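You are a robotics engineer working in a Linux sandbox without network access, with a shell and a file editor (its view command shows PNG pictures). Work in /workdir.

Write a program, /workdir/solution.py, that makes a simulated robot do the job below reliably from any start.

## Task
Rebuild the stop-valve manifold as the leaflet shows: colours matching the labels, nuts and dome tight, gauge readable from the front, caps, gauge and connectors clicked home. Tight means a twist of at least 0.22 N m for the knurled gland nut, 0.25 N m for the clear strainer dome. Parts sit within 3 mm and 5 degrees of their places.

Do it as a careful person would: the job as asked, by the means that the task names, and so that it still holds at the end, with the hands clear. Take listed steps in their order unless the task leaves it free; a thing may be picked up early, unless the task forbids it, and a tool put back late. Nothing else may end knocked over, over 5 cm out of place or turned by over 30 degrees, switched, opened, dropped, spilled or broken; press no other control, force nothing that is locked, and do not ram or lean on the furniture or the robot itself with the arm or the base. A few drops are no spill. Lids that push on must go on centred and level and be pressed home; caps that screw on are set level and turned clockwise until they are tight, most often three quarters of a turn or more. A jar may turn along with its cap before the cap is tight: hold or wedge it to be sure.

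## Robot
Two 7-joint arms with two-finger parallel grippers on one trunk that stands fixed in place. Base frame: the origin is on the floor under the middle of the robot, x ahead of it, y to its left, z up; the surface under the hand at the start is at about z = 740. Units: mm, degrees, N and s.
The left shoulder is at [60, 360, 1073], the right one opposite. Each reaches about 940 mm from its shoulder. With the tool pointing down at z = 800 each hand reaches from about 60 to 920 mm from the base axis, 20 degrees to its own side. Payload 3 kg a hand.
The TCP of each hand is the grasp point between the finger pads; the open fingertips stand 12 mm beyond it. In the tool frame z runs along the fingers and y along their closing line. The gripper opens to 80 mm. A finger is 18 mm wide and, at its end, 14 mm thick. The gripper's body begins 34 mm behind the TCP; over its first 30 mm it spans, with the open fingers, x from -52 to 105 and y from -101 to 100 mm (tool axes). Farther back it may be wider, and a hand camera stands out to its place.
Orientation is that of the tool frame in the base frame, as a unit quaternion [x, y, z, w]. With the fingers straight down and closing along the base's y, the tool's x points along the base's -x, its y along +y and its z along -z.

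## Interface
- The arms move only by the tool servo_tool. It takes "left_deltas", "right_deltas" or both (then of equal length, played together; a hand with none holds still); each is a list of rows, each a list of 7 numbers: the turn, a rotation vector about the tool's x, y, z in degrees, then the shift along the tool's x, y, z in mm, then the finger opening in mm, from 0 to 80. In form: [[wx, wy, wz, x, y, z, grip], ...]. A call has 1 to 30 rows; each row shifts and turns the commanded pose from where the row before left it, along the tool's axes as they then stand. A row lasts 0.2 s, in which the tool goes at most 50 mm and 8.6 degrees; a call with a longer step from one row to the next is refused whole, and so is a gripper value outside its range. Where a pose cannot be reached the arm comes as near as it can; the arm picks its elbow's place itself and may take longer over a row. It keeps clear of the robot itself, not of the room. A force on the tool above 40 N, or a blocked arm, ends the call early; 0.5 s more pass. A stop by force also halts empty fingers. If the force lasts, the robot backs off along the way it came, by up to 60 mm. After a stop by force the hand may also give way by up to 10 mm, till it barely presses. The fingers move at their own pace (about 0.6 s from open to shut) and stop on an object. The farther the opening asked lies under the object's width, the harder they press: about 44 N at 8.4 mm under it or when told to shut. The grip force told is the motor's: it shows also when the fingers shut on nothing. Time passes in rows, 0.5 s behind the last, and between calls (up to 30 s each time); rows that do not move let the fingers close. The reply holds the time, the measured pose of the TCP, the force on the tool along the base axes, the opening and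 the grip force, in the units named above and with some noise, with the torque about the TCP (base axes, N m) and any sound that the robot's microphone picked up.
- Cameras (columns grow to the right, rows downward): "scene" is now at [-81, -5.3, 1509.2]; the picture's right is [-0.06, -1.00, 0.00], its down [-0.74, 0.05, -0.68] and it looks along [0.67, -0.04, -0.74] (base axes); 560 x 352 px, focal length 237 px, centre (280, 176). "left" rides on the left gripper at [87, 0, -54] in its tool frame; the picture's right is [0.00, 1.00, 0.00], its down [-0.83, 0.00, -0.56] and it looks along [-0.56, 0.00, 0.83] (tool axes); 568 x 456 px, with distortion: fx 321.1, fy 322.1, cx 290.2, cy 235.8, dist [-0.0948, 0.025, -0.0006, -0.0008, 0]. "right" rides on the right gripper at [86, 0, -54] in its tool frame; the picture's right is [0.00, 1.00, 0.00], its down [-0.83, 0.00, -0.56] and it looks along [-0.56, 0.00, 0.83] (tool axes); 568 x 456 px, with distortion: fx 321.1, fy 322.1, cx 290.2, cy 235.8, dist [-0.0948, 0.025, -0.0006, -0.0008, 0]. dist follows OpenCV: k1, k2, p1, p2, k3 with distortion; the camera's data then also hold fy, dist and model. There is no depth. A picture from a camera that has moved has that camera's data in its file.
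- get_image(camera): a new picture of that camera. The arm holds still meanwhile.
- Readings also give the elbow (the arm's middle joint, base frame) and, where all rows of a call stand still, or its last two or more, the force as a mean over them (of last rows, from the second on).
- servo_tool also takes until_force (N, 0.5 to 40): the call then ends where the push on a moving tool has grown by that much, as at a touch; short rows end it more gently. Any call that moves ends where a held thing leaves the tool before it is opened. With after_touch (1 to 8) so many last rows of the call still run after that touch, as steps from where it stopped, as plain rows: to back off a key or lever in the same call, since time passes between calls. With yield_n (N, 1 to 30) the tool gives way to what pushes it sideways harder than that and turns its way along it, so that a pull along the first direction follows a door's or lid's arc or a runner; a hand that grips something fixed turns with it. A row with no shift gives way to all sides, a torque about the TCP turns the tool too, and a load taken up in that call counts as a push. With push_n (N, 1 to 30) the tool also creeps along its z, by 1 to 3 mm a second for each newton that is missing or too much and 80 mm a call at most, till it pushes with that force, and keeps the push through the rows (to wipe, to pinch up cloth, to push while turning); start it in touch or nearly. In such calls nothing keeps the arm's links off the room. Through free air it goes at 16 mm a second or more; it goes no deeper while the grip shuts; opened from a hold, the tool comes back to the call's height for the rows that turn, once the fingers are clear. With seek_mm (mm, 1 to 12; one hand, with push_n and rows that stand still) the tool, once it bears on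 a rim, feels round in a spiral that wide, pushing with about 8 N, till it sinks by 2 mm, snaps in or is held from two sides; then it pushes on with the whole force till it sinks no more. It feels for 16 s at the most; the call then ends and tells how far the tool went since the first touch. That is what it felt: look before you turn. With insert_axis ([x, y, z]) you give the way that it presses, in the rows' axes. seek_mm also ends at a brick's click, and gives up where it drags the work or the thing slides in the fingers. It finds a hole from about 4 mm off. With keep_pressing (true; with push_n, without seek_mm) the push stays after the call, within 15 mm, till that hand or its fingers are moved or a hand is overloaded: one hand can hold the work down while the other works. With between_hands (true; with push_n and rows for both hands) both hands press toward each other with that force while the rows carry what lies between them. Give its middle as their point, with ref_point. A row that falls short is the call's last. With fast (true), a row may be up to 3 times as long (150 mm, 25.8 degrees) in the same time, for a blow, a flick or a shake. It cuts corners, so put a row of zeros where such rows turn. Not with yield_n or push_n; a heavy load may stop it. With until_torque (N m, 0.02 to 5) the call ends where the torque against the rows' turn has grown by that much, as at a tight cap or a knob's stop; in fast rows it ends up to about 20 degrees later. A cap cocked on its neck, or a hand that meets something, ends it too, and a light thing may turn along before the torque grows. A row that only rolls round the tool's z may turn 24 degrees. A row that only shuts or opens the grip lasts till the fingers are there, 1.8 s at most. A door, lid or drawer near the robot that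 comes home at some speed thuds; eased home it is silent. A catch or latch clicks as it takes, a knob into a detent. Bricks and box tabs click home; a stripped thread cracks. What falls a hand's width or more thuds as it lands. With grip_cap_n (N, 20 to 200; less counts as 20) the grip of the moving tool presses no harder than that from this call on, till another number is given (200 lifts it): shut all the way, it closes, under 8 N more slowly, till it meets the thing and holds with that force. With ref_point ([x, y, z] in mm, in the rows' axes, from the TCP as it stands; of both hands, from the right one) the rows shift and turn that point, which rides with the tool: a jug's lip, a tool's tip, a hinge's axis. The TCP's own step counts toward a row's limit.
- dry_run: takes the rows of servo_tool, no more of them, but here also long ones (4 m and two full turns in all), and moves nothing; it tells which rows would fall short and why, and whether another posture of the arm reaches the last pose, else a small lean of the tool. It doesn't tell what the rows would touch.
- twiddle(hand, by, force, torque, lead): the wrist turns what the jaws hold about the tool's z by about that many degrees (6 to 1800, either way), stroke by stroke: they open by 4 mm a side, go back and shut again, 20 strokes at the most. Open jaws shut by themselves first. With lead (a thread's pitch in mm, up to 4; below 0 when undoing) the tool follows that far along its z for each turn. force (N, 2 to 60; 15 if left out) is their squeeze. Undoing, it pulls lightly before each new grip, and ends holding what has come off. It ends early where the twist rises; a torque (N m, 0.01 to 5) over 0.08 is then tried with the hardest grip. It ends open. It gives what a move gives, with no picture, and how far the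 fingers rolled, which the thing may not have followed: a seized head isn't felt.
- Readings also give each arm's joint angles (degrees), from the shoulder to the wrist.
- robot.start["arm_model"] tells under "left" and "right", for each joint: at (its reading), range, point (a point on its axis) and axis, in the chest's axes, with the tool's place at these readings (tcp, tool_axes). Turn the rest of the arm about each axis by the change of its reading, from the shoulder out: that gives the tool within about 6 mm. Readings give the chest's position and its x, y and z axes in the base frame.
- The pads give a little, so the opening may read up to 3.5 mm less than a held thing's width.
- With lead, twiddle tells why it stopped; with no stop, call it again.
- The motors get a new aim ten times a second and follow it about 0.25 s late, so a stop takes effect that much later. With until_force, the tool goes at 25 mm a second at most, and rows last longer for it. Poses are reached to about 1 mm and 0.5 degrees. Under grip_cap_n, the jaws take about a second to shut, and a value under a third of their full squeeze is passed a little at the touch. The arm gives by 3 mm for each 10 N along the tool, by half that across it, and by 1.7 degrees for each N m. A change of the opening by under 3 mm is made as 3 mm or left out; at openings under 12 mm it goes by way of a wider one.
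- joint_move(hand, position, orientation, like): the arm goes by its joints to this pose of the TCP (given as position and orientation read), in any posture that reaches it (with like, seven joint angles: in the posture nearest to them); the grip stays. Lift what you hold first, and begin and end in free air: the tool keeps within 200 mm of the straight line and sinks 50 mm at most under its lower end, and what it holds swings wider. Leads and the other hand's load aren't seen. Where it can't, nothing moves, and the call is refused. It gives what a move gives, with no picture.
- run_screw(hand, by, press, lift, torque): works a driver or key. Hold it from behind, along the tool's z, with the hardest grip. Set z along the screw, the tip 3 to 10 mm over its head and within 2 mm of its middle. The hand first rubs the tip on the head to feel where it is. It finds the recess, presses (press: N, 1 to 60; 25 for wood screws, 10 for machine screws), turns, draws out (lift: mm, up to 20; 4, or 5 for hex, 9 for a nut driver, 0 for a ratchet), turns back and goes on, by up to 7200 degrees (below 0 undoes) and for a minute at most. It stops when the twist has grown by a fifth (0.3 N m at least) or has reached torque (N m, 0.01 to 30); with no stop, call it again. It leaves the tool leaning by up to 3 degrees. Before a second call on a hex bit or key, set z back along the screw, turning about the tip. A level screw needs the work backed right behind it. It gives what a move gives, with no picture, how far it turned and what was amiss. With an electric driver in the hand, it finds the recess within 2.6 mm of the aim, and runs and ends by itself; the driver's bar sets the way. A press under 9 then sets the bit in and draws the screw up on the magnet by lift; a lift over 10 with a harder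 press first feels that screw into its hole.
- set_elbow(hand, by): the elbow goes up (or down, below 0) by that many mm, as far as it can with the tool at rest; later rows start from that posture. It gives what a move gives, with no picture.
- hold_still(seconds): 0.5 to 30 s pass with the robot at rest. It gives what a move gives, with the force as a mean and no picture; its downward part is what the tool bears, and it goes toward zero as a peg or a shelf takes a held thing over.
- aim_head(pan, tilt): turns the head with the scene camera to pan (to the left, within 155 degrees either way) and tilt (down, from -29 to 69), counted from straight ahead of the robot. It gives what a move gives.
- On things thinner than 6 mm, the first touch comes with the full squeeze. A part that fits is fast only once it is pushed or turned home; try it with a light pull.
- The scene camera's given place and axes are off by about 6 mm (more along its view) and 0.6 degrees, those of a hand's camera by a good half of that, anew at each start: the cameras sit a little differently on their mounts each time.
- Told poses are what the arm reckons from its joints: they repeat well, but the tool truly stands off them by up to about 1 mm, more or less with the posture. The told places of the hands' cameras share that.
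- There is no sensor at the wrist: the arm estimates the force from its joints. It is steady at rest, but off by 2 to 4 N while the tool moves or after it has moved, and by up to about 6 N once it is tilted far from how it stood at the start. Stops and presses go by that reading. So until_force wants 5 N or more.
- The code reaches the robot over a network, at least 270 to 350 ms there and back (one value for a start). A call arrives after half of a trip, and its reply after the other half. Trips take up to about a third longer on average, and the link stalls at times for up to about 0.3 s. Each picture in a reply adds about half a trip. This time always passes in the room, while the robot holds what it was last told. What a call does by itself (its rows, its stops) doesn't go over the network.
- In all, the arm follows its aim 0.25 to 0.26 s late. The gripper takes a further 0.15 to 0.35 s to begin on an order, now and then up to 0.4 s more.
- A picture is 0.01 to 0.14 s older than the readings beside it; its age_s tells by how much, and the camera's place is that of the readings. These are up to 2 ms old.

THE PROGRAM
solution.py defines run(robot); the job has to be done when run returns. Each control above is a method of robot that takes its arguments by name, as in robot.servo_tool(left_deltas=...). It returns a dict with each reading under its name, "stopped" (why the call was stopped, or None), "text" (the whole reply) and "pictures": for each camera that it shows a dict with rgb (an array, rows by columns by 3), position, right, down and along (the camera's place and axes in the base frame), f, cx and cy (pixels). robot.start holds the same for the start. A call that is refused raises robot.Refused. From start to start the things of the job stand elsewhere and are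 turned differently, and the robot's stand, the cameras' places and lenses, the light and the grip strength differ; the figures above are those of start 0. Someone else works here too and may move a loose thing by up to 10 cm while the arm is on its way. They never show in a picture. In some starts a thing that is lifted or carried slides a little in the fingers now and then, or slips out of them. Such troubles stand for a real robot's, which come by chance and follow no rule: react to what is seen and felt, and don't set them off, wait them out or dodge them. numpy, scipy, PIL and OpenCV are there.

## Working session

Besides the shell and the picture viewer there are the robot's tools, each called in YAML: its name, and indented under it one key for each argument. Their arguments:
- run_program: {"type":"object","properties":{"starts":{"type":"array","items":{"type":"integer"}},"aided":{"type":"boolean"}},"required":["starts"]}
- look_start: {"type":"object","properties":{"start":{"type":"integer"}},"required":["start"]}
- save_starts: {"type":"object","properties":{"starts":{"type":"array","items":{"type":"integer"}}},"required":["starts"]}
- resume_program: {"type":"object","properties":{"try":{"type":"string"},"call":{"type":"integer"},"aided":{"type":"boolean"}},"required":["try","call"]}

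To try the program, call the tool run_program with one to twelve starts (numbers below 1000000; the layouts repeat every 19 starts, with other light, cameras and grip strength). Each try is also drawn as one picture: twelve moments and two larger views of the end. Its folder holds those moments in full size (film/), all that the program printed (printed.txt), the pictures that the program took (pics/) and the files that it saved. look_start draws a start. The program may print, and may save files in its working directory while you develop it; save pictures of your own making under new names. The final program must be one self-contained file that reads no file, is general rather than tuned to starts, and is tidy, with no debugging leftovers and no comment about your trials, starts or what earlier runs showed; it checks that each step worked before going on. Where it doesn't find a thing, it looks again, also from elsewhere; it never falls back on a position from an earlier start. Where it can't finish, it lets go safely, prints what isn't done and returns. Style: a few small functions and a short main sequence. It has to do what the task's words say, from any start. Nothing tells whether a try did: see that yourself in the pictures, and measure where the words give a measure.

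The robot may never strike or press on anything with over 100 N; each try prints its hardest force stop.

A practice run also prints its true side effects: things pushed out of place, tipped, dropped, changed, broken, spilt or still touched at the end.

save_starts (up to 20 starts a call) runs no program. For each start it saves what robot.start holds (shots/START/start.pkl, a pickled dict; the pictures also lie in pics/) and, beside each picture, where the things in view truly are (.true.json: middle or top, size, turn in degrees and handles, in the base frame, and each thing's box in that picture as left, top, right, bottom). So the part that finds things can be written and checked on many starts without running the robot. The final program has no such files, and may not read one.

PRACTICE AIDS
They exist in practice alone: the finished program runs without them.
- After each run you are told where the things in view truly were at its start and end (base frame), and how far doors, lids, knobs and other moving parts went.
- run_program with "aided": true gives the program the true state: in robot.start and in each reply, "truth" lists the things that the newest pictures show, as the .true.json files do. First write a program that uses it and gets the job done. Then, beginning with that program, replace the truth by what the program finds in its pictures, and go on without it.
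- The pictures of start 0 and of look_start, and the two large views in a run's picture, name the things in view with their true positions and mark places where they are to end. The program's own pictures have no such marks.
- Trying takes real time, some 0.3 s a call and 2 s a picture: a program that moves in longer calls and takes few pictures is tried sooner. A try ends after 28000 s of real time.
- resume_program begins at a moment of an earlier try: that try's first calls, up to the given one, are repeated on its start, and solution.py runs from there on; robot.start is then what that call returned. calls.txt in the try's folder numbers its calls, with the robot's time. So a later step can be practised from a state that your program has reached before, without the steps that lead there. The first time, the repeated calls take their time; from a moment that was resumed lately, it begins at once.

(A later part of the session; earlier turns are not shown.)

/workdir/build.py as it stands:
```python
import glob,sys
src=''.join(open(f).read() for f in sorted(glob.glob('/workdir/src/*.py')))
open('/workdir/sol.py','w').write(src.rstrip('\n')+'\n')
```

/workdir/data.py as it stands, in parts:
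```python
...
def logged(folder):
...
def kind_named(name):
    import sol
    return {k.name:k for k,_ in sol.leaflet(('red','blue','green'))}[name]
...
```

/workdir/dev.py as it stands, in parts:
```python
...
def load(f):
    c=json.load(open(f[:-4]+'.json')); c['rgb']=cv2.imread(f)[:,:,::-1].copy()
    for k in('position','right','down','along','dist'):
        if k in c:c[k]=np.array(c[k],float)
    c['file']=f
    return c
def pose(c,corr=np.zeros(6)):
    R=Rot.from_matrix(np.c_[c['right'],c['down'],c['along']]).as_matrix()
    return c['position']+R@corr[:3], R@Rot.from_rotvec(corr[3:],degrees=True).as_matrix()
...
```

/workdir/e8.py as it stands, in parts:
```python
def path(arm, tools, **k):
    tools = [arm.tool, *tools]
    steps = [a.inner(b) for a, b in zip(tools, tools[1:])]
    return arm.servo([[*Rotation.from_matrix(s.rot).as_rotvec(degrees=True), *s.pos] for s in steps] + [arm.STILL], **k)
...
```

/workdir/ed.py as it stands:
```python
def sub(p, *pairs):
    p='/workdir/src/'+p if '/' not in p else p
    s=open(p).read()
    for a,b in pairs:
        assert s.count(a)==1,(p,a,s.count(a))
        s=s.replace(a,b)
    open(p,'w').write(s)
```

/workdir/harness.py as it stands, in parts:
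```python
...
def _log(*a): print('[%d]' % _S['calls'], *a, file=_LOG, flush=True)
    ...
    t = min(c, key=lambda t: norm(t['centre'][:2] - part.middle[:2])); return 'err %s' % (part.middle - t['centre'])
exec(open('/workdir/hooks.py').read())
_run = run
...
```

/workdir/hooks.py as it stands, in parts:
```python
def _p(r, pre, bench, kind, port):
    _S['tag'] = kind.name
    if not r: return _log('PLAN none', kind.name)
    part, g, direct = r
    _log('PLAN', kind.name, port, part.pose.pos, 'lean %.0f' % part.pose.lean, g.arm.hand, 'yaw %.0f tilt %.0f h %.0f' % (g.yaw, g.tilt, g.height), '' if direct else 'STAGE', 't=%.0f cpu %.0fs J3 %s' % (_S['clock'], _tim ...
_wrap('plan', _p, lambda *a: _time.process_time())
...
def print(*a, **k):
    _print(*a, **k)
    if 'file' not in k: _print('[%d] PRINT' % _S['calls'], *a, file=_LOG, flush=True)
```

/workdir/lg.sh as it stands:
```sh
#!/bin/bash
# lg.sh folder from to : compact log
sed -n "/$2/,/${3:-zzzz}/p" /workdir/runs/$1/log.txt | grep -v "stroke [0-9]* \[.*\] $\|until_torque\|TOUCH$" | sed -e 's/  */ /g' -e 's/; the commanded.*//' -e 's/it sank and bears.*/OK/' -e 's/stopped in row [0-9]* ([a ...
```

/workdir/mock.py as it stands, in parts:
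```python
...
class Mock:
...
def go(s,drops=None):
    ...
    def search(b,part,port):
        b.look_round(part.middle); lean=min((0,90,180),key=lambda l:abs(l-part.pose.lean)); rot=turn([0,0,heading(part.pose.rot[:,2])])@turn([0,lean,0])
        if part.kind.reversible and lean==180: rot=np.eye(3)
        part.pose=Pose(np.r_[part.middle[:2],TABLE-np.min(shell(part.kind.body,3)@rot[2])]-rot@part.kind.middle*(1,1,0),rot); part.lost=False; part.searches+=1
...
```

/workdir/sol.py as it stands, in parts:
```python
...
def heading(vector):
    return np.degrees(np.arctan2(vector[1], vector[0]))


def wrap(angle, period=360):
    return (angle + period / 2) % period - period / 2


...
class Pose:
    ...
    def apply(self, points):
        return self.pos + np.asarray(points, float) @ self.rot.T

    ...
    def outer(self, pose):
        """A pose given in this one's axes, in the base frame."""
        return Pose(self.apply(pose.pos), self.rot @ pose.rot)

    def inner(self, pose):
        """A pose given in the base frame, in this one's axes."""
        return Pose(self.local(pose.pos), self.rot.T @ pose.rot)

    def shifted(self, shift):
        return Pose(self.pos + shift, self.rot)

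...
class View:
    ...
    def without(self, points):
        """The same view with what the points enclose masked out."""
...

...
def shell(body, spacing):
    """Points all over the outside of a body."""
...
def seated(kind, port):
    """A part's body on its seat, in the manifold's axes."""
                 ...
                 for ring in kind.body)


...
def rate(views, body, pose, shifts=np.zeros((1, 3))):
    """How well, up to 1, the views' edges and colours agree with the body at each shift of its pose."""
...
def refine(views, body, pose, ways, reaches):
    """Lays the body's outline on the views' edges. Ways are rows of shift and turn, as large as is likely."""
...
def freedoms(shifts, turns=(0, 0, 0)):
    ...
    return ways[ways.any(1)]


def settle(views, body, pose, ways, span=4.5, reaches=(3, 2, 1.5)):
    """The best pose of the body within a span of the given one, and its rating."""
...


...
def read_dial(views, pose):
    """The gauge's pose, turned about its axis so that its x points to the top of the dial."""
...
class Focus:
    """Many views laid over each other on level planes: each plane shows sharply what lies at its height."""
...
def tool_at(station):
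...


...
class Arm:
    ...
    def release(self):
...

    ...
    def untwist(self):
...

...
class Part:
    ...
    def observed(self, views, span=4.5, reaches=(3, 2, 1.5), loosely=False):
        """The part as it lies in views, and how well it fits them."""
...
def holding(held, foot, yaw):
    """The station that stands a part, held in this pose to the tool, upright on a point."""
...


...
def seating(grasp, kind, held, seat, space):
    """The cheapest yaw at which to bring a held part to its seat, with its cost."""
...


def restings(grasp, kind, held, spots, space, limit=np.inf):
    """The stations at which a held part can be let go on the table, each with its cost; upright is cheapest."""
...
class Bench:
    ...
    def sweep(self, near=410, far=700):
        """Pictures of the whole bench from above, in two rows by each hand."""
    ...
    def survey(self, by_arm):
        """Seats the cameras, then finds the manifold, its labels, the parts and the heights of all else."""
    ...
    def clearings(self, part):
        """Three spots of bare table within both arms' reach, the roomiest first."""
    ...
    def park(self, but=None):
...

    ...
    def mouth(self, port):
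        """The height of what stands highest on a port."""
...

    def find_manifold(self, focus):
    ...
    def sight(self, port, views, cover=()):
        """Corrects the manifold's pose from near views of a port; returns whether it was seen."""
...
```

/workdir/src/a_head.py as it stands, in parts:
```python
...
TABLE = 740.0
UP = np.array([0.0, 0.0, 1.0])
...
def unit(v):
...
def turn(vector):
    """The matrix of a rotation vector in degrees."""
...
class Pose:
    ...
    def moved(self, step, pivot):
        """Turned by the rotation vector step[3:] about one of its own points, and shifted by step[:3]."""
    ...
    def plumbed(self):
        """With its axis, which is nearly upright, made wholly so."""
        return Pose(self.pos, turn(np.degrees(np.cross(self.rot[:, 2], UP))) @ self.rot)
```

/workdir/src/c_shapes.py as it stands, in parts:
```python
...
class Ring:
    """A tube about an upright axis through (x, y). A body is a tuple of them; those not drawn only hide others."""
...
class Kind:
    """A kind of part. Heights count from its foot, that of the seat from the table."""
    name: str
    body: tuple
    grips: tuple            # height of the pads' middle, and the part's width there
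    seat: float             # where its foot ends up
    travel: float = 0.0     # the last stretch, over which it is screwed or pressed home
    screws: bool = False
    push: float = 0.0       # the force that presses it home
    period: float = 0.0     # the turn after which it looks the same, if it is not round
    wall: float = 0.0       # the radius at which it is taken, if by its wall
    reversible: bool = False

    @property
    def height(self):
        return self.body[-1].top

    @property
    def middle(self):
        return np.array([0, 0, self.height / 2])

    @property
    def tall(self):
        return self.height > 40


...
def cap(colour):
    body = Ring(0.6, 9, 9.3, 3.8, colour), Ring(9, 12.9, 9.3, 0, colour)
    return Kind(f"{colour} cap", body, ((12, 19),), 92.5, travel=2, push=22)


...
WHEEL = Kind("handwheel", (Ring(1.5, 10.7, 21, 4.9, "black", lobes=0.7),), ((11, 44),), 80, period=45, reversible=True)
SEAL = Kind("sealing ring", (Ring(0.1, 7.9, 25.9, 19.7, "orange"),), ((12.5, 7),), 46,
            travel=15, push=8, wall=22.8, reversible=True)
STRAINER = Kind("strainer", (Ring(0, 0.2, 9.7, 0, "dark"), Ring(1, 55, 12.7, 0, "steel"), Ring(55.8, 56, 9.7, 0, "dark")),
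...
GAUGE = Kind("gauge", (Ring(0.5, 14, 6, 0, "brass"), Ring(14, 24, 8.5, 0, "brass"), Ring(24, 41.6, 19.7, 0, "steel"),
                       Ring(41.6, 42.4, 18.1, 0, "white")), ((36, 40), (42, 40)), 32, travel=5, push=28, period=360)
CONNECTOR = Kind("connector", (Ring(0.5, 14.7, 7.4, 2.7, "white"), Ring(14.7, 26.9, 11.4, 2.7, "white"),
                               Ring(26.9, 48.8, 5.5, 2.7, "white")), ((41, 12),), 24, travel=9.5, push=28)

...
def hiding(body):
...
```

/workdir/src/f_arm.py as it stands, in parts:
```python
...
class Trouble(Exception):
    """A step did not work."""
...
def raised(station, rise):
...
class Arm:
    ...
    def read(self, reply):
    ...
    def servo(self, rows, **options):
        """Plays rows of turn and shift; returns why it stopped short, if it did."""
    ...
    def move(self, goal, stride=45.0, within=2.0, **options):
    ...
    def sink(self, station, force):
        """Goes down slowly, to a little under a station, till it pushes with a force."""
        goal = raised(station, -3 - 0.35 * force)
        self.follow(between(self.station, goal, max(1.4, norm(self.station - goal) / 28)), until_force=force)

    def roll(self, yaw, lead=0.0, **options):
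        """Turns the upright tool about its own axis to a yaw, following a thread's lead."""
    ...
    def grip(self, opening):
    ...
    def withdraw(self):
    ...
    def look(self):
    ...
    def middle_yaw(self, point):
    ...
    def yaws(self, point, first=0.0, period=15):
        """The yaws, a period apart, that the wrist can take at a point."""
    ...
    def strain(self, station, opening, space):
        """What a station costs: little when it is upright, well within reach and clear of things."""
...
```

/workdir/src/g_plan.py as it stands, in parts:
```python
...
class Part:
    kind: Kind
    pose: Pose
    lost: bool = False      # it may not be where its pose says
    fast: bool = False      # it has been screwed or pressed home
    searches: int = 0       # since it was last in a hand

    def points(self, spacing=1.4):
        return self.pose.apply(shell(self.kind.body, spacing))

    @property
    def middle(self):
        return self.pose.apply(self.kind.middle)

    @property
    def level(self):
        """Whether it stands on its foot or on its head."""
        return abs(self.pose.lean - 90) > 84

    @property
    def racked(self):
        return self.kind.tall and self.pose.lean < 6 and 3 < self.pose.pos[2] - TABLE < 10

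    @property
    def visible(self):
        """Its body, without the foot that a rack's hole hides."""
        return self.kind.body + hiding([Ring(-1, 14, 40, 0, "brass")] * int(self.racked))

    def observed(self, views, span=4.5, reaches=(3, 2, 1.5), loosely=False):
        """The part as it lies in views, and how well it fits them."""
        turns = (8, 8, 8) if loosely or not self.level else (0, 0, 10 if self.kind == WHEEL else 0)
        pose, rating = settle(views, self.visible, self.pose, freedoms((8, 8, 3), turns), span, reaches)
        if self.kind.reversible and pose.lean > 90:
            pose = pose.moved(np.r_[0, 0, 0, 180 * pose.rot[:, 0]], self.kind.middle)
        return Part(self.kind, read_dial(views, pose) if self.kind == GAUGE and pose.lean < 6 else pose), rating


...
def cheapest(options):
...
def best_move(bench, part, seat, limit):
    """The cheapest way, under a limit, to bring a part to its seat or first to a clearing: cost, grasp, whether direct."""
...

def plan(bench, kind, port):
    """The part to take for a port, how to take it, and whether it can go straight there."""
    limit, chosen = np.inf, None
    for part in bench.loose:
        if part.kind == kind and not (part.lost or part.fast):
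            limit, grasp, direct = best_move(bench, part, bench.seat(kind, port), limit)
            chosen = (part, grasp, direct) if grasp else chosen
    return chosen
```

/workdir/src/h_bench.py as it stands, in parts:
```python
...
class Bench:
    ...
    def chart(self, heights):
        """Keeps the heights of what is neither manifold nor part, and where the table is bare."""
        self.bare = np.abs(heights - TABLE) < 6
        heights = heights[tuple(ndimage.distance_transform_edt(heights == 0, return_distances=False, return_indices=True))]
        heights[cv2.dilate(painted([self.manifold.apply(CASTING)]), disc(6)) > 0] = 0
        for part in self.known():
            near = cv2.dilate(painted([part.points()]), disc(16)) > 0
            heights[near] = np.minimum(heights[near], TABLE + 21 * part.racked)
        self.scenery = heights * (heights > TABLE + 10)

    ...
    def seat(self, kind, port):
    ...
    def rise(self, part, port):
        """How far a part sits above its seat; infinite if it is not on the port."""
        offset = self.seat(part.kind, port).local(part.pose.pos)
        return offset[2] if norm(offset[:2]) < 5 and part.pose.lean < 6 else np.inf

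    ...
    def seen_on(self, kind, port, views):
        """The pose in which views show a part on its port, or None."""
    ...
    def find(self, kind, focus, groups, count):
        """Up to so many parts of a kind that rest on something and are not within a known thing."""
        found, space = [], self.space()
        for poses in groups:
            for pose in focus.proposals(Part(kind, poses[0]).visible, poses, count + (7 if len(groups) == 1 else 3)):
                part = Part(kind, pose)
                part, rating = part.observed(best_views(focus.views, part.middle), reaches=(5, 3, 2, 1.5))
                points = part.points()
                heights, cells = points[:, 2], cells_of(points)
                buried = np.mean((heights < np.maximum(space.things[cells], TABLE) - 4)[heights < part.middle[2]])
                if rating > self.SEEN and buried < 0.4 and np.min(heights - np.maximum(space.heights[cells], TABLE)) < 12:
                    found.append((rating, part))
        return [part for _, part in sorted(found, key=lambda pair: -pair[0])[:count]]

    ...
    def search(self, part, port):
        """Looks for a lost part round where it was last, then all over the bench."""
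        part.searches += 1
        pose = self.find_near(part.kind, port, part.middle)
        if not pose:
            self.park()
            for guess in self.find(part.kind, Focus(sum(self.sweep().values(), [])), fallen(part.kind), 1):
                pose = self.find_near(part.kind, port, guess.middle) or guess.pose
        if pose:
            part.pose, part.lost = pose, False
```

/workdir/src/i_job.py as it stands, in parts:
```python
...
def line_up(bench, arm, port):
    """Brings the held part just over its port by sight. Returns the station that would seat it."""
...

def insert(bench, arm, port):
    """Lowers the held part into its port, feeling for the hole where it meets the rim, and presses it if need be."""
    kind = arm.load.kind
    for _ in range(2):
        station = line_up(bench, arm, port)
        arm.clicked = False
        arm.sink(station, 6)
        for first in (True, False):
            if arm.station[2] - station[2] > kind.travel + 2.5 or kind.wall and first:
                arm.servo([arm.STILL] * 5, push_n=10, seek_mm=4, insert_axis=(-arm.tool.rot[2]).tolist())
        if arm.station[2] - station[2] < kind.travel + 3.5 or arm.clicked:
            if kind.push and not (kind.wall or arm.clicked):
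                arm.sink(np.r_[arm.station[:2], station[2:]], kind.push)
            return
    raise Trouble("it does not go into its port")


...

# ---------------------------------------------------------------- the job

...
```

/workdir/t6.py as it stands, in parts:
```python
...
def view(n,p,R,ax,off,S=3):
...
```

```bash
cd /workdir && W=190 ./lg.sh 024_start7 "PLAN gauge" "PLAN connector" | head -60
```

```text
[515] PLAN gauge (0, 63) [ 743.1 -110.7 747.4] lean 0 right yaw 120 tilt 0 h 36 t=1048 cpu 1s J3 [30, -23]
[519] seen #122 [ 743.3 -110.2 746.1] lean 0 spin 3 rate 0.49 last 0.50 
[521] seen #123 [ 743.4 -110.5 746.9] lean 0 spin 3 rate 0.56 last 0.53 err [-0.6 0.5 0.1]
[523] seen #124 [ 743.5 -110.5 746.9] lean 0 spin 3 rate 0.56 last 0.45 err [-0.5 0.5 0.1]
[524] held [ 0.9 -0.1 39.4] [0.3 0.1] gap 38.9
[525] {} [ 743.4 -110.2 866.3] F [ 1.6 -0.2 -0.3] gap 0.0 : the held thing left the tool
[525] PRINT gauge: it slipped out of the fingers
[525] SEARCH gauge [ 744. -111.2 848.1]
[538] cands 0.55 [ 733. -117. 769.] L0; 0.22 [650. -92. 815.] L0; 0.21 [ 742. -122. 776.] L58; 0.18 [ 744. -115. 779.] L64; 0.13 [665. -79. 766.] L87;
[538] FOUND [ 732.6 -116.5 769.4] lean 0 #129
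[538] truth []
[538] PLAN gauge (0, 63) [ 732.6 -116.5 748.2] lean 0 right yaw 120 tilt 0 h 36 t=1094 cpu 1s J3 [7, -24]
[541] seen #130 [ 731.4 -113.6 744.9] lean 0 spin -1 rate 0.31 last 0.32 
[543] seen #131 [ 730.8 -113.2 743.1] lean 0 spin -4 rate 0.27 last 0.19 
[543] PRINT gauge: it is not where it was seen
[543] SEARCH gauge [ 731.4 -113.6 766.1]
[557] cands 0.56 [ 733. -116. 769.] L0; 0.23 [ 733. -125. 776.] L53; 0.21 [650. -92. 815.] L0; 0.21 [648. -27. 812.] L0; 0.20 [ 742. -123. 776.] L60;
[557] FOUND [ 732.7 -116.5 769. ] lean 0 #136
[557] truth []
[557] PLAN gauge (0, 63) [ 732.7 -116.5 747.8] lean 0 right yaw 120 tilt 0 h 36 t=1136 cpu 1s J3 [7, -25]
[560] seen #137 [ 731.4 -113.9 744.8] lean 0 spin -2 rate 0.32 last 0.32 
[562] seen #138 [ 731.6 -114.3 744. ] lean 0 spin -3 rate 0.28 last 0.20 
[564] seen #139 [ 731.1 -113.1 743.6] lean 0 spin -3 rate 0.22 last 0.09 err [-7.9 0.9 -8.2]
[565] held [-0.3 0. 40.1] [ 0.1 -0.1] gap 41.4
[570] inhand #141 r 0.03 
[570] port [649.3 102.9 739.9] moved [ 1.4 0.6 -0.3] yaw 0.09 rate 0.37
[573] sink 6 short 6.7 side [ 0.7 -0.4] yaw 123 tilt -0.1
[574] sink 28 short 5.4 side [2.4 1.9] yaw 123 tilt -0.1
[580] sink 32 short -15.4 side [-0.3 0.4] yaw 75 tilt 0.2
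[582] port [649.1 102.7 739.9] moved [-0.2 -0.2 0. ] yaw -0.21 rate 0.42
[582] INSPECT #142 gauge rise 8.0 rate 0.07 [False, False] dial -82.0
[582] SEARCH gauge [649.1 102.7 793.1]
[595] port [648.8 102.4 739.2] moved [-0.3 -0.3 -0.7] yaw -0.31 rate 0.44
[595] INSPECT #147 gauge rise -3.0 rate 0.02 [False, False] dial 17.0
[595] cands 0.40 [611. 96. 768.] L180; 0.29 [611. 95. 747.] L0; 0.22 [648. 37. 810.] L0; 0.17 [667. 90. 785.] L91; 0.17 [666. 102. 785.] L92;
[595] FOUND [610.8 95.5 768. ] lean 180 #147
[595] truth []
[595] PLAN gauge (0, 63) [610.8 95.5 789.2] lean 180 right yaw 165 tilt -55 h 36 STAGE t=1224 cpu 1s J3 [62, -33]
[599] seen #148 [610.1 95.4 787.9] lean 180 spin 180 rate 0.57 last 0.57 
[601] seen #149 [609.9 95.6 787.9] lean 180 spin 180 rate 0.58 last 0.51 
[603] seen #150 [610. 95.6 788.1] lean 180 spin 180 rate 0.58 last 0.49 
[604] held [18.3 0.3 -4.8] [-54.7 -0.4] gap 38.4
[610] SET DOWN [451. 129.4 760.5] lean 90 lost True [453. 126.9 822.2 119.9 35.2]
[615] SEARCH gauge [451. 129.4 760.5]
[627] cands 0.35 [452. 128. 759.] L90; 0.16 [588. -25. 782.] L180; 0.14 [606. 39. 758.] L56; 0.13 [454. 127. 765.] L58; 0.13 [571. -17. 767.] L88;
[627] FOUND [452.2 128.1 758.7] lean 90 #155
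[627] truth []
[627] PLAN gauge (0, 63) [462.6 109.7 758.9] lean 90 left yaw -61 tilt 35 h 36 STAGE t=1308 cpu 2s J3 [41, -16]
[630] seen #156 [463. 109.8 757.2] lean 89 spin 121 rate 0.46 last 0.46 
[632] seen #157 [462.1 111.1 758.4] lean 88 spin 120 rate 0.43 last 0.45 
[634] seen #158 [462.2 111.1 758.2] lean 87 spin 119 rate 0.42 last 0.36 
[635] held [-27.5 -0.2 27. ] [52.8 0.4] gap 38.6
[643] SET DOWN [450.8 130.1 761.2] lean 0 lost False [455.2 128.1 833.1 -30.3 -53.2]
[643] PLAN gauge (0, 63) [450.8 130.1 740. ] lean 0 right yaw 210 tilt 0 h 36 t=1352 cpu 1s J3 [0, -16]
[647] seen #159 [451.3 129.3 739.9] lean 0 spin -64 rate 0.57 last 0.58 
[649] seen #160 [451.2 129.5 740.2] lean 0 spin -64 rate 0.58 last 0.49 
[651] seen #161 [451.3 129.6 740.6] lean 0 spin -65 rate 0.49 last 0.39 
[652] held [-0.2 -0. 39. ] [0.1 0. ] gap 38.9
[652] PRINT gauge: the hand cannot bring it to its port
[658] SET DOWN [449.9 130.1 761.2] lean 0 lost False [450.1 130.4 833.9 60.2 -0.1]
```

```bash
cd /workdir && cat > t30.py <<'X'
import sys,collections
from data import *; from sol import *
np.set_printoptions(precision=1,suppress=True)
R=collections.defaultdict(list)
for run in sys.argv[1:]:
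    L,get=logged(run)
    for e in L['events']:
        if e['what']=='observe' and len(e['views'])==3:
            k=kind_named(e['kind']); vs=[get(i) for i in e['views']]; p=Part(k,Pose(*e['pose']))
            if p.pose.lean>1: continue
            q,r=p.observed(vs,1.5,loosely=True)
            R[k.name.split()[-1]].append('%.1f'%q.pose.lean+('(#%d)'%e['views'][-1] if q.pose.lean>4 else ''))
for k in R: print(k,*R[k])
X
python3 t30.py 024_start7 024_start3 024_start13 024_start11
```

```text
cartridge 1.1 0.4 0.4 0.9 0.6 0.7 0.7 0.5 0.5 0.6 0.5 0.4
nut 0.2 0.7 0.1 0.7 0.7 0.6 0.9 1.3 0.3 0.4 0.4 0.2 0.2 0.1 0.4
handwheel 0.4 0.6 2.6 1.3 0.5 0.3 1.3 0.3 0.5 1.2 1.9 0.5 0.5
cap 4.9(#88) 3.2 3.0 4.9(#98) 3.1 5.2(#110) 4.6(#83) 5.1(#89) 5.8(#95) 4.2(#80) 2.9 2.3
ring 1.0 1.2 1.0 0.5
strainer 0.8 0.4 0.2
dome 0.5 0.7 0.2
gauge 0.2 8.5(#139) 1.0 0.7 0.7 0.5 0.7 0.7 0.5
connector 0.5 0.3 0.0 0.7 0.2 5.0(#210) 0.2 0.3 0.5 0.5 0.5 0.2
```

```bash
cd /workdir && python3 - <<'X'
from ed import sub
sub('a_head.py',('''        """With its axis, which is nearly upright, made wholly so."""
        return Pose(self.pos, turn(np.degrees(np.cross(self.rot[:, 2], UP))) @ self.rot)''',
'''        """With its axis, which is nearly plumb, made wholly so."""
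        return Pose(self.pos, turn(np.degrees(np.cross(self.rot[:, 2], UP * self.rot[2, 2]))) @ self.rot)'''))
sub('c_shapes.py',
("    push: float = 0.0       # the force that presses it home\n","    clicks: bool = False\n"),
("    wall: float = 0.0       # the radius at which it is taken, if by its wall\n","    wall: float = 0.0       # the radius of the pads' middle, if it is taken by its wall\n"),
("92.5, travel=2, push=22)","92.5, travel=2, clicks=True)"),
('''((12.5, 7),), 46,
            travel=15, push=8, wall=22.8, reversible=True)''','''((12.5, 8),), 46,
            travel=19, wall=21.8, reversible=True)'''),
("32, travel=5, push=28, period=360)","32, travel=5, clicks=True, period=360)"),
("24, travel=9.5, push=28)","24, travel=9.5, clicks=True)"))
sub('f_arm.py',('''        """Goes down slowly, to a little under a station, till it pushes with a force."""
        goal = raised(station, -3 - 0.35 * force)
''','''        """Goes down slowly till it pushes with a force; it aims past the station, as the arm gives up and outward."""
        goal = raised(station, -1 - 0.7 * force)
        goal[:2] += 0.1 * (force - 6) * unit((self.shoulder - goal[:3])[:2])
'''))
sub('g_plan.py',
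('''    fast: bool = False      # it has been screwed or pressed home
''','''    square: bool = True     # it is known to stand plumb
'''),
('''    @property
    def racked(self):
        return self.kind.tall and self.pose.lean < 6 and 3 < self.pose.pos[2] - TABLE < 10

    @property
    def visible(self):
        """Its body, without the foot that a rack's hole hides."""
        return self.kind.body + hiding([Ring(-1, 14, 40, 0, "brass")] * int(self.racked))

    def observed(self, views, span=4.5, reaches=(3, 2, 1.5), loosely=False):
        """The part as it lies in views, and how well it fits them."""
        turns = (8, 8, 8) if loosely or not self.level else (0, 0, 10 if self.kind == WHEEL else 0)
        pose, rating = settle(views, self.visible, self.pose, freedoms((8, 8, 3), turns), span, reaches)
        if self.kind.reversible and pose.lean > 90:
            pose = pose.moved(np.r_[0, 0, 0, 180 * pose.rot[:, 0]], self.kind.middle)
        return Part(self.kind, read_dial(views, pose) if self.kind == GAUGE and pose.lean < 6 else pose), rating
''','''    @property
    def sunk(self):
        """Whether it stands in a hole of the rack or the manifold."""
        return self.kind.tall and not self.kind.screws and self.pose.lean < 12 and self.pose.pos[2] > TABLE + 3

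    @property
    def visible(self):
        """Its body, without the foot that a hole hides."""
        return self.kind.body + hiding([Ring(-1, 14, 40, 0, "brass")] * int(self.sunk))

    def observed(self, views, span=4.5, reaches=(3, 2, 1.5)):
        """The part as it lies in views, and how well it fits them."""
        kind, pose, shifts = self.kind, self.pose, (8, 8, 3 * (len(views) > 1))
        if not self.square:
            pose, rating = settle(views, self.visible, pose, freedoms(shifts, (8, 8, 8)), span, reaches)
        if self.square or 90 - abs(pose.lean - 90) < (2.5 if kind.tall else 6):
            ways = freedoms(shifts, (0, 0, 10 * (kind == WHEEL)))
            pose, rating = settle(views, self.visible, pose.plumbed(), ways, span, reaches)
        if kind.reversible and pose.lean > 90:
            pose = pose.moved(np.r_[0, 0, 0, 180 * pose.rot[:, 0]], kind.middle)
        return replace(self, pose=read_dial(views, pose) if kind == GAUGE and pose.lean < 15 else pose), rating
'''),
('''def plan(bench, kind, port):
    """The part to take for a port, how to take it, and whether it can go straight there."""
    limit, chosen = np.inf, None
    for part in bench.loose:
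        if part.kind == kind and not (part.lost or part.fast):
            limit, grasp, direct = best_move(bench, part, bench.seat(kind, port), limit)
            chosen = (part, grasp, direct) if grasp else chosen
    return chosen''','''def plan(bench, parts, port):
    """Which of the parts to take for a port, how to take it, and whether it can go straight there."""
    limit, chosen = np.inf, None
    for part in parts:
        limit, grasp, direct = best_move(bench, part, bench.seat(part.kind, port), limit)
        chosen = (part, grasp, direct) if grasp else chosen
    return chosen'''))
sub('h_bench.py',("TABLE + 21 * part.racked","TABLE + 21 * part.sunk"),
("                part = Part(kind, pose)\n","                part = Part(kind, pose, square=len(groups) == 1)\n"),
("            part.pose, part.lost = pose, False","            part.pose, part.lost, part.square = pose, False, False"),
("norm(offset[:2]) < 5 and part.pose.lean < 6 else","norm(offset[:2]) < 5 and part.pose.lean < 12 else"))
s=open('src/i_job.py').read()
a,b=s.index("def insert("),s.index("# ---------------------------------------------------------------- the job")
s=s[:a]+'''def feel_for_middle(arm, station):
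    """The station, corrected by where round it the held ring sinks deepest on its neck."""
    stops = []
    for x, y in ((1.6, 0), (0, 1.6), (-1.6, 0), (0, -1.6)):
        arm.move(station + (x, y, 24, 0, 0), 4, within=1.2)
        arm.sink(station + (x, y, 18, 0, 0), 6)
        stops.append(arm.station)
    x, y, z = np.transpose(stops)[:3]
    station = np.r_[np.average([x, y], 1, np.exp((z.min() - z) / 0.4)), station[2:]]
    arm.move(raised(station, 24), 4, within=1.2)
    return station


def insert(bench, arm, port):
    """Lowers the held part into its port, feeling for the hole where it meets the rim."""
    kind = arm.load.kind
    for _ in range(2):
        station = line_up(bench, arm, port)
        arm.clicked = False
        arm.sink(feel_for_middle(arm, station) if kind.wall else station, 6)
        for _ in range(2):
            if arm.station[2] - station[2] > kind.travel + 2.5:
                arm.servo([arm.STILL] * 5, push_n=10, seek_mm=4, insert_axis=(-arm.tool.rot[2]).tolist())
        if arm.station[2] - station[2] < kind.travel + 3.5 or arm.clicked:
            return
    raise Trouble("it does not go into its port")


def screw(bench, arm, kind, port):
    """Turns a nut or the dome on, stroke by stroke, till it is tight. Returns how far it turned, or None."""
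    height, width = kind.grips[0]
    point = bench.seat(kind, port).pos + (height + 4.5) * UP
    start = np.r_[point, arm.middle_yaw(point) + 120, 0]
    turned = stops = 0
    while turned < 1700:
        arm.grip(width + 10)
        arm.roll(start[3])
        arm.move(start, 5, within=1.5, until_force=12)
        arm.grip(0)
        if abs(arm.gap + 1.1 - width) > 2.5:
            raise Trouble("the fingers do not hold it")
        stops = stops + 1 if arm.roll(start[3] - 240, lead=2, until_torque=0.4) else 0
        turned += start[3] - arm.station[3]
        if stops == (2 if turned > 1000 else 4):
            return turned
    return None


def tamp(bench, arm, part, port):
    """Pushes the ring down its neck with parted fingers. Returns whether they came down to its seat."""
    space, opening = bench.space(part), 2 * SEAL.wall + 0.5
    top = bench.seat(SEAL, port).pos + (SEAL.height + 12) * UP
    stations = [np.r_[top, yaw, 0] for yaw in arm.yaws(top)]
    _, station = cheapest((arm.strain(s, opening, space) + abs(s[3] - arm.station[3]) / 200, s) for s in stations)
    arm.travel(raised(station, 35), space)
    arm.grip(opening)
    arm.move(raised(station, 23), 6)
    arm.sink(station, 12)
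    return arm.station[2] - station[2] < 2.5


def secure(bench, arm, port, stuck):
    """Drives home the held part that sits on its port, lets go and looks. Returns whether it is home."""
    part, kind, turned = arm.load, arm.load.kind, None
    if kind.clicks and not arm.clicked:
        arm.sink(raised(arm.station, -bench.rise(part, port, np.inf)), 28)
    if kind.screws:
        turned = screw(bench, arm, kind, port)
    arm.withdraw()
    felt = tamp(bench, arm, part, port) if kind.wall else True
    arm.withdraw()
    pose = bench.seen_on(kind, port, [arm.look()])


'''+s[b:]
X
echo draft
```

```text
draft
```

```bash
cd /workdir && cat > src/i_job.py <<'X'


# ---------------------------------------------------------------- handling a part

def pick(bench, part, grasp):
    """Comes down on a part, checking its place on the way, and takes it."""
    arm, space, views = grasp.arm, bench.space(), []
    bench.park(arm)
    part.lost = True
    arm.travel(raised(grasp.station(part), 110), space)
    arm.grip(grasp.opening)
    for rise in (110, 42, 0):
        if views:
            arm.move(raised(grasp.station(part), rise), 12 if rise else 4, until_force=9)
        views.append(arm.look())
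        seen, _ = part.observed(views, 6.5 if rise > 100 else 1.5)
        if rate(views[-1:], seen.visible, seen.pose)[0] > bench.SEEN:
            part.pose = seen.pose
        elif rise:
            raise Trouble("it is not where it was seen")
    arm.grip(0)
    if abs(arm.gap + 1.1 - grasp.width) > 2:
        raise Trouble("the fingers missed it")
    held = arm.tool.inner(part.pose)
    arm.load, arm.grasp, arm.clicked, part.searches = part, grasp, False, 0
    arm.held = held.shifted((0, -grasp.wall - held.apply(grasp.height * UP)[1], 0))


def in_hand(kind, held, view):
    """The pose of a held part to the tool, corrected if the view shows that it has slid."""
    pose, slides = view.tool.outer(held), np.arange(-12, 3.1, 0.5)[:, None] * UP
    x, y, z = view.tool.rot.T
    ways = np.array([np.r_[3 * x, 0, 0, 0], np.r_[3 * z, 0, 0, 0], np.r_[0, 0, 0, 4 * y]])
    slid = refine([view], kind.body, pose.shifted(slides[rate([view], kind.body, pose, slides).argmax()]), ways, (5, 3, 2))
    before, after = (rate([view], kind.body, pose)[0] for pose in (pose, slid))
    if after > max(Bench.SEEN, 1.25 * before):
        return view.tool.inner(slid)
    if before < Bench.SEEN / 2:
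        raise Trouble("it sits askew in the fingers")
    return held


def set_down(bench, arm):
    """Puts the held part on a clearing, upright if the wrist can do that."""
    part, space = arm.load, bench.space()
    _, station = cheapest(restings(arm.grasp, part.kind, arm.held, bench.clearings(part), space))
    if station is None:
        raise Trouble("there is no room to put it down")
    arm.travel(raised(station, 20), space)
    arm.go(raised(station, -2.5), 1.5, until_force=6)
    arm.withdraw()
    if part.pose.lean < 4:
        part.pose, part.lost, part.square = Pose(np.r_[part.pose.pos[:2], TABLE], part.pose.plumbed().rot), False, True


def line_up(bench, arm, port):
    """Brings the held part just over its port by sight. Returns the station that would seat it."""
    kind, space = arm.load.kind, bench.space()
    clear = bench.mouth(port) - kind.seat
    _, yaw = seating(arm.grasp, kind, arm.held, bench.seat(kind, port), space)
    if yaw is None:
        raise Trouble("the hand cannot bring it to its port")
    station = holding(arm.held, bench.seat(kind, port).pos, yaw)
    arm.travel(raised(station, clear + 70), space)
    views = [arm.look()]
    arm.move(raised(station, clear + 28), 20, until_force=12)
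    views.append(arm.look())
    if not kind.wall:
        arm.held = in_hand(kind, arm.held, views[-1])
    if not bench.sight(port, [view.without(view.tool.outer(arm.held).apply(shell(kind.body, 6))) for view in views]):
        bench.shifted = True
        raise Trouble("the manifold is not where it was seen")
    seat = bench.seat(kind, port)
    spin = heading(tool_at(station).outer(arm.held).rot[:, 0]) - heading(seat.rot[:, 0])
    station = holding(arm.held, seat.pos, yaw - (wrap(spin, kind.period) if kind.period else 0))
    for rise in (14, 5):
        arm.move(raised(station, clear + rise), 6)
    return station


def feel_for_middle(arm, station):
    """The station, corrected by where round it the held ring sinks deepest on its neck."""
    stops = []
    for x, y in ((1.6, 0), (0, 1.6), (-1.6, 0), (0, -1.6)):
        arm.move(station + (x, y, 24, 0, 0), 4, within=1.5)
        arm.sink(station + (x, y, 18, 0, 0), 6)
        stops.append(arm.station)
        arm.move(raised(arm.station, 5))
    x, y, z = np.transpose(stops)[:3]
    station = np.r_[np.average([x, y], 1, np.exp((z.min() - z) / 0.4)), station[2:]]
    arm.move(raised(station, 24), 4, within=1.5)
    return station


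def insert(bench, arm, port):
    """Lowers the held part into its port, feeling for the hole where it meets the rim."""
    kind = arm.load.kind
    for _ in range(2):
        station = line_up(bench, arm, port)
        arm.sink(feel_for_middle(arm, station) if kind.wall else station, 6)
        for _ in range(2):
            if arm.station[2] - station[2] > kind.travel + 2.5:
                arm.servo([arm.STILL] * 5, push_n=10, seek_mm=4, insert_axis=(-arm.tool.rot[2]).tolist())
        if arm.station[2] - station[2] < kind.travel + 3.5 or arm.clicked:
            return
    raise Trouble("it does not go into its port")


def press(bench, arm, port):
    """Presses the held part down its port. Returns whether it clicked."""
    if not arm.clicked:
        arm.sink(raised(arm.station, bench.seat(arm.load.kind, port).pos[2] - arm.load.pose.pos[2]), 28)
    return arm.clicked


def screw(bench, arm, port):
    """Turns the held nut or dome on, stroke by stroke. Returns whether it came tight."""
    kind = arm.load.kind
    height, width = kind.grips[0]
    point = bench.seat(kind, port).pos + (height + 4.5) * UP
    start = np.r_[point, arm.middle_yaw(point) + 120, 0]
    turned = stops = 0
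    while turned < 1700:
        arm.grip(width + 10)
        arm.roll(start[3])
        arm.move(start, 5, within=1.5, until_force=12)
        arm.grip(0)
        if abs(arm.gap + 1.1 - width) > 2.5:
            raise Trouble("the fingers do not hold it")
        stops = stops + 1 if arm.roll(start[3] - 240, lead=2, until_torque=0.4) else 0
        turned += start[3] - arm.station[3]
        if stops >= (2 if turned > 1000 else 4):
            return True
    return False


def tamp(bench, arm, port):
    """Lets the ring go and pushes it down its neck with parted fingers."""
    arm.withdraw()
    space, opening = bench.space(), 2 * SEAL.wall
    top = bench.seat(SEAL, port).pos + (SEAL.height + 12) * UP
    stations = [np.r_[top, yaw, 0] for yaw in arm.yaws(top)]
    _, station = cheapest((arm.strain(s, opening, space) + abs(s[3] - arm.station[3]) / 200, s) for s in stations)
    arm.travel(raised(station, 35), space)
    arm.grip(opening)
    arm.move(raised(station, 23), 6)
    arm.sink(station, 12)


def secure(bench, arm, port, caught):
    """Drives home the held part that sits on its port, and lets go. Returns whether it is home."""
    part, kind = arm.load, arm.load.kind
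    if kind.clicks or kind.screws:
        home = screw(bench, arm, port) if kind.screws else press(bench, arm, port) or caught
        arm.withdraw()
        return home
    if kind.wall:
        tamp(bench, arm, port)
    arm.withdraw()
    part.pose = bench.seen_on(kind, port, [arm.look()]) or Pose(part.pose.pos, turn([0, 90, 0]))
    return bench.rise(part, port) < 3


# ---------------------------------------------------------------- the job

def free_hands(bench):
    """Puts down what a hand still holds after a trouble, and brings the arms back into a good posture."""
    for arm in bench.arms:
        if arm.load:
            set_down(bench, arm)
        arm.release()
        if arm.twisted:
            bench.park()
            arm.untwist()


def take_stock(bench, kind, port):
    """Looks again for the manifold if it has moved, and for the lost parts of a kind."""
    if bench.shifted:
        bench.park()
        bench.find_manifold(Focus(sum(bench.sweep().values(), [])))
    for part in bench.loose:
        if part.kind == kind and part.lost and part.searches < 3:
            bench.search(part, port)


def choose(bench, kind, port):
    """The plan for the part that sits on the port already, else for the handiest of its kind."""
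    parts = [part for part in bench.loose if part.kind == kind]
    known = [part for part in parts if not part.lost]
    chosen = plan(bench, [part for part in known if bench.rise(part, port) < 25] or known, port)
    if not chosen:
        for part in parts:
            part.lost = True
        raise (Trouble if any(part.searches < 3 for part in parts) else Stuck)("none is seen where a hand can take it")
    return chosen


def advance(bench, kind, port):
    """Makes one move toward filling a port. Returns the part once it is home."""
    for part in bench.known():
        if part.kind == kind and bench.rise(part, port) < 3 and not (kind.clicks or kind.screws):
            return part
    part, grasp, direct = choose(bench, kind, port)
    pick(bench, part, grasp)
    arm = grasp.arm
    caught = bench.rise(part, port) < kind.travel and arm.go(raised(arm.station, 14), 1.5, until_force=9)
    if not (direct or caught):
        return set_down(bench, arm)
    if not caught:
        insert(bench, arm, port)
    return part if secure(bench, arm, port, bool(caught)) else None


def fit(bench, kind, port):
    """Does one step of the leaflet, recovering from troubles; returns whether its part is home."""
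    for _ in range(14):
        try:
            free_hands(bench)
            take_stock(bench, kind, port)
            part = advance(bench, kind, port)
        except Trouble as trouble:
            print(f"{kind.name}: {trouble}")
            if isinstance(trouble, Stuck):
                break
            continue
        if part:
            bench.loose.remove(part)
            bench.fitted += seated(kind, port)
            return True
    return False


def get_bearings(bench):
    """Surveys the bench, from other places too if need be; returns whether the manifold was found."""
    for rows in ((410, 700), (470, 650)):
        try:
            bench.survey(bench.sweep(*rows))
            return True
        except Trouble as trouble:
            print(trouble)
    return False


def stand_clear(bench):
    for _ in range(3):
        try:
            free_hands(bench)
            return bench.park()
        except Trouble as trouble:
            print(trouble)


def run(robot):
    bench = Bench(robot)
    if not get_bearings(bench):
        print("Not done: the whole job")
        return
    unfinished = set()
    for kind, port in bench.steps:
        if port in unfinished or not fit(bench, kind, port):
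            unfinished.add(port)
            print(f"Not done: {kind.name}")
    stand_clear(bench)
X
python3 - <<'X'
import sys; sys.path.insert(0,'/workdir')
from ed import sub
sub('i_job.py',('''    part.pose = bench.seen_on(kind, port, [arm.look()]) or Pose(part.pose.pos, turn([0, 90, 0]))
    return bench.rise(part, port) < 3
''','''    pose = bench.seen_on(kind, port, [arm.look()])
    return bool(pose) and pose.pos[2] < bench.seat(kind, port).pos[2] + 3
'''))
sub('/workdir/hooks.py',("def _p(r, pre, bench, kind, port):\n    _S['tag'] = kind.name\n    if not r: return _log('PLAN none', kind.name)\n    part, g, direct = r\n",
"def _p(r, pre, bench, parts, port):\n    if not r: return _log('PLAN none', len(parts))\n    part, g, direct = r; kind = part.kind; _S['tag'] = kind.name\n"))
X
cat mock.py k8.py k9.py
```

```text
"""Kinematic mock: catches python errors and checks paths against the program's own map."""
import sys,pickle,types,time
import sol
from sol import *
np.set_printoptions(precision=1,suppress=True,linewidth=200)
class Mock:
    class Refused(Exception): pass
    def __init__(s,b):
        s.b=b; s.tool={a.hand:a.tool for a in b.arms}; s.gap={a.hand:80. for a in b.arms}; s.rows=0; s.calls=0; s.turned=0; s.worst={}
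    def reply(s,stopped=None,text=''):
        r=dict(stopped=stopped,text=text); s.calls+=1
        for h,t in s.tool.items():
            r[h+'_position']=t.pos; r[h+'_orientation']=Rotation.from_matrix(t.rot).as_quat(); r[h+'_finger_gap']=s.gap[h]; r[h+'_joint angles']=[0]*7
        return r
    def servo_tool(s,**k):
        h='left' if 'left_deltas' in k else 'right'; rows=k[h+'_deltas']; arm=s.b.arms[h=='right']
        assert 1<=len(rows)<=30
        f=sys._getframe(); names=[]
        while f: names.append(f.f_code.co_name); f=f.f_back
        for r in rows:
            r=np.array(r); assert norm(r[3:6])<=50 and (norm(r[:3])<=8.6 or norm(r[:2])==0 and abs(r[2])<=24),r; assert 0<=r[6]<=80
            s.tool[h]=s.tool[h].outer(Pose(r[3:6],turn(r[:3]))); s.rows+=1
            if 'sink' in names and s.tool[h].pos[2]<=s.floor(k['until_force']):
                return s.reply('touch','heard: snap' if k['until_force']>15 else '')
        s.gap[h]=rows[-1][6] or (0 if 'press' in names else s.width-1.1)
        return s.reply()
    def get_image(s,camera):
        r=s.reply(); r['pictures']={camera:dict(rgb=np.zeros((4,4,3)),f=321,fy=322,cx=290,cy=235,dist=[0]*5)}; return r
def go(s,drops=None):
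    b=pickle.load(open('benches/%d.pkl'%s,'rb')); m=Mock(b); t=time.time()
    for a in b.arms: a.robot=m
    Part.observed=lambda self,*a,**k:(self,0.5); sol.rate=lambda *a:[0.5]; sol.in_hand=lambda k,h,v:h
    Bench.sight=lambda *a:True; Bench.seen_on=lambda b,k,p,v:b.seat(k,p)
    def search(b,part,port):
        b.look_round(part.middle); lean=min((0,90,180),key=lambda l:abs(l-part.pose.lean)); rot=turn([0,0,heading(part.pose.rot[:,2])])@turn([0,lean,0])
        if part.kind.reversible and lean==180: rot=np.eye(3)
        part.pose=Pose(np.r_[part.middle[:2],TABLE-np.min(shell(part.kind.body,3)@rot[2])]-rot@part.kind.middle*(1,1,0),rot); part.lost=False; part.searches+=1
    Bench.search=search
    P,S,PL=ORIG
    def pick(b,part,g): m.width=g.width; P(b,part,g)
    def sink(arm,st,f): m.floor=lambda f:st[2]+(arm.load.kind.travel if arm.load and f<7 else 0); S(arm,st,f)
    def plan(b,kind,port):
        t=time.time(); r=PL(b,kind,port)
        if drops and r: print('  ',kind.name,r[0].middle,'lean %.0f'%r[0].pose.lean,r[1].arm.hand,'yaw %.0f tilt %.0f'%(r[1].yaw,r[1].tilt),r[1].height,r[1].short,'direct' if r[2] else 'stage','%.0fs'%(time.time()-t))
        return r
    sol.pick=pick; Arm.sink=sink; sol.plan=plan
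    if drops: drops(b)
    for kind,port in b.steps:
        if not fit(b,kind,port): print('NOT DONE',kind.name)
    stand_clear(b); print(s,'calls',m.calls,'rows',m.rows,'cpu %.0f'%(time.time()-t),flush=True)
ORIG=sol.pick,Arm.sink,sol.plan
def topple(seed):
    rng=np.random.default_rng(seed)
    def f(b):
        for p in b.loose:
            if p.kind in (GAUGE,CONNECTOR):
                xy=b.clearings(p)[0][:2]
            else: xy=p.middle[:2]
            if xy[0]>780 or rng.random()<0.4: continue
            lean=90 if p.kind.tall and (p.kind!=DOME or rng.random()<.5) else rng.choice([90,180]) if not p.kind.reversible else 0
            if p.kind==GAUGE: lean=rng.choice([58,90,180])
            rot=turn([0,0,rng.uniform(0,360)])@turn([0,lean,0])
            p.pose=Pose(np.r_[xy,TABLE-np.min(shell(p.kind.body,3)@rot[2])]-rot@p.kind.middle*(1,1,0),rot)
    return f
if __name__=='__main__':
    for s in sys.argv[1:]: go(int(s.rstrip('t')),topple(int(s[:-1])) if s.endswith('t') else None)
from data import *
from sol import *
import sol,sys,time,types
def bench_of(s):
    V,T=views(s)
    start={h+'_'+k:v for h,y in(('left',540),('right',-540)) for k,v in dict(position=[380,y,1060],orientation=[0,1,0,0],finger_gap=80).items()}
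    start.update({h+'_joint angles':[0]*7 for h in('left','right')})
    b=Bench(types.SimpleNamespace(start=start)); M=pickle.load(open('mounts2.pkl','rb'))
    sol.calibrate=lambda vs: vs[0].mount
    b.survey({b.arms[0]:V['left'],b.arms[1]:V['right']}); return b
if __name__=='__main__':
  import os; os.makedirs('benches',exist_ok=True)
  for s in map(int,sys.argv[1:]):
    b=bench_of(s); pickle.dump(b,open('benches/%d.pkl'%s,'wb')); T=views(s)[1]; out=[]
    for p in b.known():
        c=[t for t in T if p.kind.name.split()[-1] in t['name'] and (p.kind.name.split()[0] in t['name'] or p.kind.name.split()[0] not in ('red','blue','green'))]
        e=min((norm(t['centre'][:2]-p.middle[:2]) for t in c),default=-1)
        if e>2.5 or e<0: out.append('%s %s %.0f'%(p.kind.name,p.middle.round(),e))
    print(s,len(b.known()),b.manifold.pos.round(1),out,flush=True)
from sol import *
import pickle,sys,time
for s in map(int,sys.argv[1:]):
    b=pickle.load(open('benches/%d.pkl'%s,'rb')); out=[]; t=time.time(); n=0
    for kind,port in b.steps:
        for k in range(4):
            r=plan(b,kind,port)
            if not r:
                out.append('!!%s %s'%(kind.name,[p.pose.pos.round() for p in b.loose if p.kind==kind])); part=[p for p in b.loose if p.kind==kind][0]; break
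            part,g,direct=r
            st=g.station(part); sp=b.space(part); cr=sp.crowding(g.arm.points(st,g.opening)); n+=1
            held=g.held(part)
            c,y=seating(g,kind,held,b.seat(kind,port),sp) if direct else cheapest(restings(g,kind,held,b.clearings(part),sp))
            if g.tilt or cr>1 or c>3 or not direct: out.append('%s%s[t%d s%d c%g|%.1f]'%(kind.name.split()[-1][:5],'' if direct else '>',g.tilt,g.arm.slack(st),cr,c))
            if direct: break
            part.pose=tool_at(y).outer(held)
        b.loose.remove(part); b.fitted+=seated(kind,port)
    print(s,n,'%ds'%(time.time()-t),' '.join(out),flush=True)
```

```bash
cd /workdir && python3 - <<'X'
from ed import sub
sub('i_job.py',("bench.rise(part, port) < kind.travel and arm.go","bench.rise(part, port) < np.inf and arm.go"))
sub('/workdir/k9.py',("r=plan(b,kind,port)","r=plan(b,[p for p in b.known() if p.kind==kind],port)"))
sub('/workdir/mock.py',("def plan(b,kind,port):\n        t=time.time(); r=PL(b,kind,port)","def plan(b,parts,port):\n        t=time.time(); r=PL(b,parts,port); kind=parts[0].kind"),("(0 if 'press' in names else s.width-1.1)","s.width-1.1"))
X
python3 build.py; (python3 k8.py 17 18 0 2 6 8 13 7 1 > k8a.txt 2>&1 &) ; python3 k8.py 3 4 5 9 10 11 12 14 15 16 > k8b.txt 2>&1; sleep 5; cat k8a.txt k8b.txt
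```

```text
17 19 [650.7 -61.5 739.2] ['gauge [ 737. -233.  767.] -1']
18 19 [ 701.5 -112.   738.9] ['dome [821. 124. 766.] -1', 'gauge [ 786. -283.  768.] -1', 'connector [ 788. -218.  772.] 50']
0 19 [700.8  37.7 739.9] ['dome [795. 284. 766.] -1', 'gauge [ 797. -117.  769.] -1']
2 19 [650.9 -61.  738.2] ['gauge [ 737. -229.  766.] -1']
6 19 [700.9  38.6 740. ] ['dome [851. 302. 766.] -1', 'gauge [789. -94. 769.] -1']
8 19 [ 700.8 -111.9  739.5] ['dome [867. 145. 766.] -1', 'gauge [ 788. -257.  767.] -1', 'connector [ 790. -192.  772.] 50']
13 19 [650.7 -61.8 738.9] ['gauge [ 748. -217.  767.] -1']
7 19 [650.9  38.  739. ] ['gauge [ 744. -112.  767.] -1']
1 19 [700.8 -62.4 738.1] ['gauge [ 786. -200.  766.] -1']
3 19 [701.  -62.3 739.2] ['dome [825. 183. 766.] -1', 'gauge [ 846. -220.  768.] -1', 'connector [ 845. -155.  772.] 50']
4 19 [651.  -61.9 739. ] ['dome [803. 180. 766.] -1', 'gauge [ 753. -214.  767.] -1']
5 19 [650.6 -60.9 738.8] ['dome [834. 181. 765.] -1', 'gauge [ 732. -189.  767.] -1', 'connector [ 731. -124.  771.] 49']
9 19 [650.5 -62.1 739.3] ['dome [736. 181. 767.] -1', 'gauge [ 748. -217.  767.] -1']
10 19 [ 700.7 -112.5  739.2] ['dome [830. 129. 767.] -1', 'gauge [ 787. -268.  767.] -1', 'connector [ 787. -203.  771.] 50']
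11 19 [ 651.3 -112.1  738.2] ['handwheel [ 609. -379.  744.] 3', 'dome [776. 139. 771.] -1', 'gauge [ 735. -259.  766.] -1', 'connector [ 736. -194.  771.] 51']
12 19 [650.4 -11.2 739.3] ['dome [742. 234. 768.] -1', 'gauge [ 748. -166.  768.] -1', 'connector [ 747. -101.  773.] 49']
14 19 [650.6 -61.1 739.8] ['dome [820. 194. 766.] -1', 'gauge [ 740. -235.  767.] -1']
15 19 [701.3 -62.1 739. ] ['dome [861. 193. 766.] -1', 'gauge [ 799. -218.  767.] -1', 'connector [ 798. -152.  772.] 50']
16 19 [650.4 138.  739.3] ['dome [755. 392. 765.] -1', 'gauge [747. -17. 768.] -1', 'connector [746.  48. 774.] 50']
```

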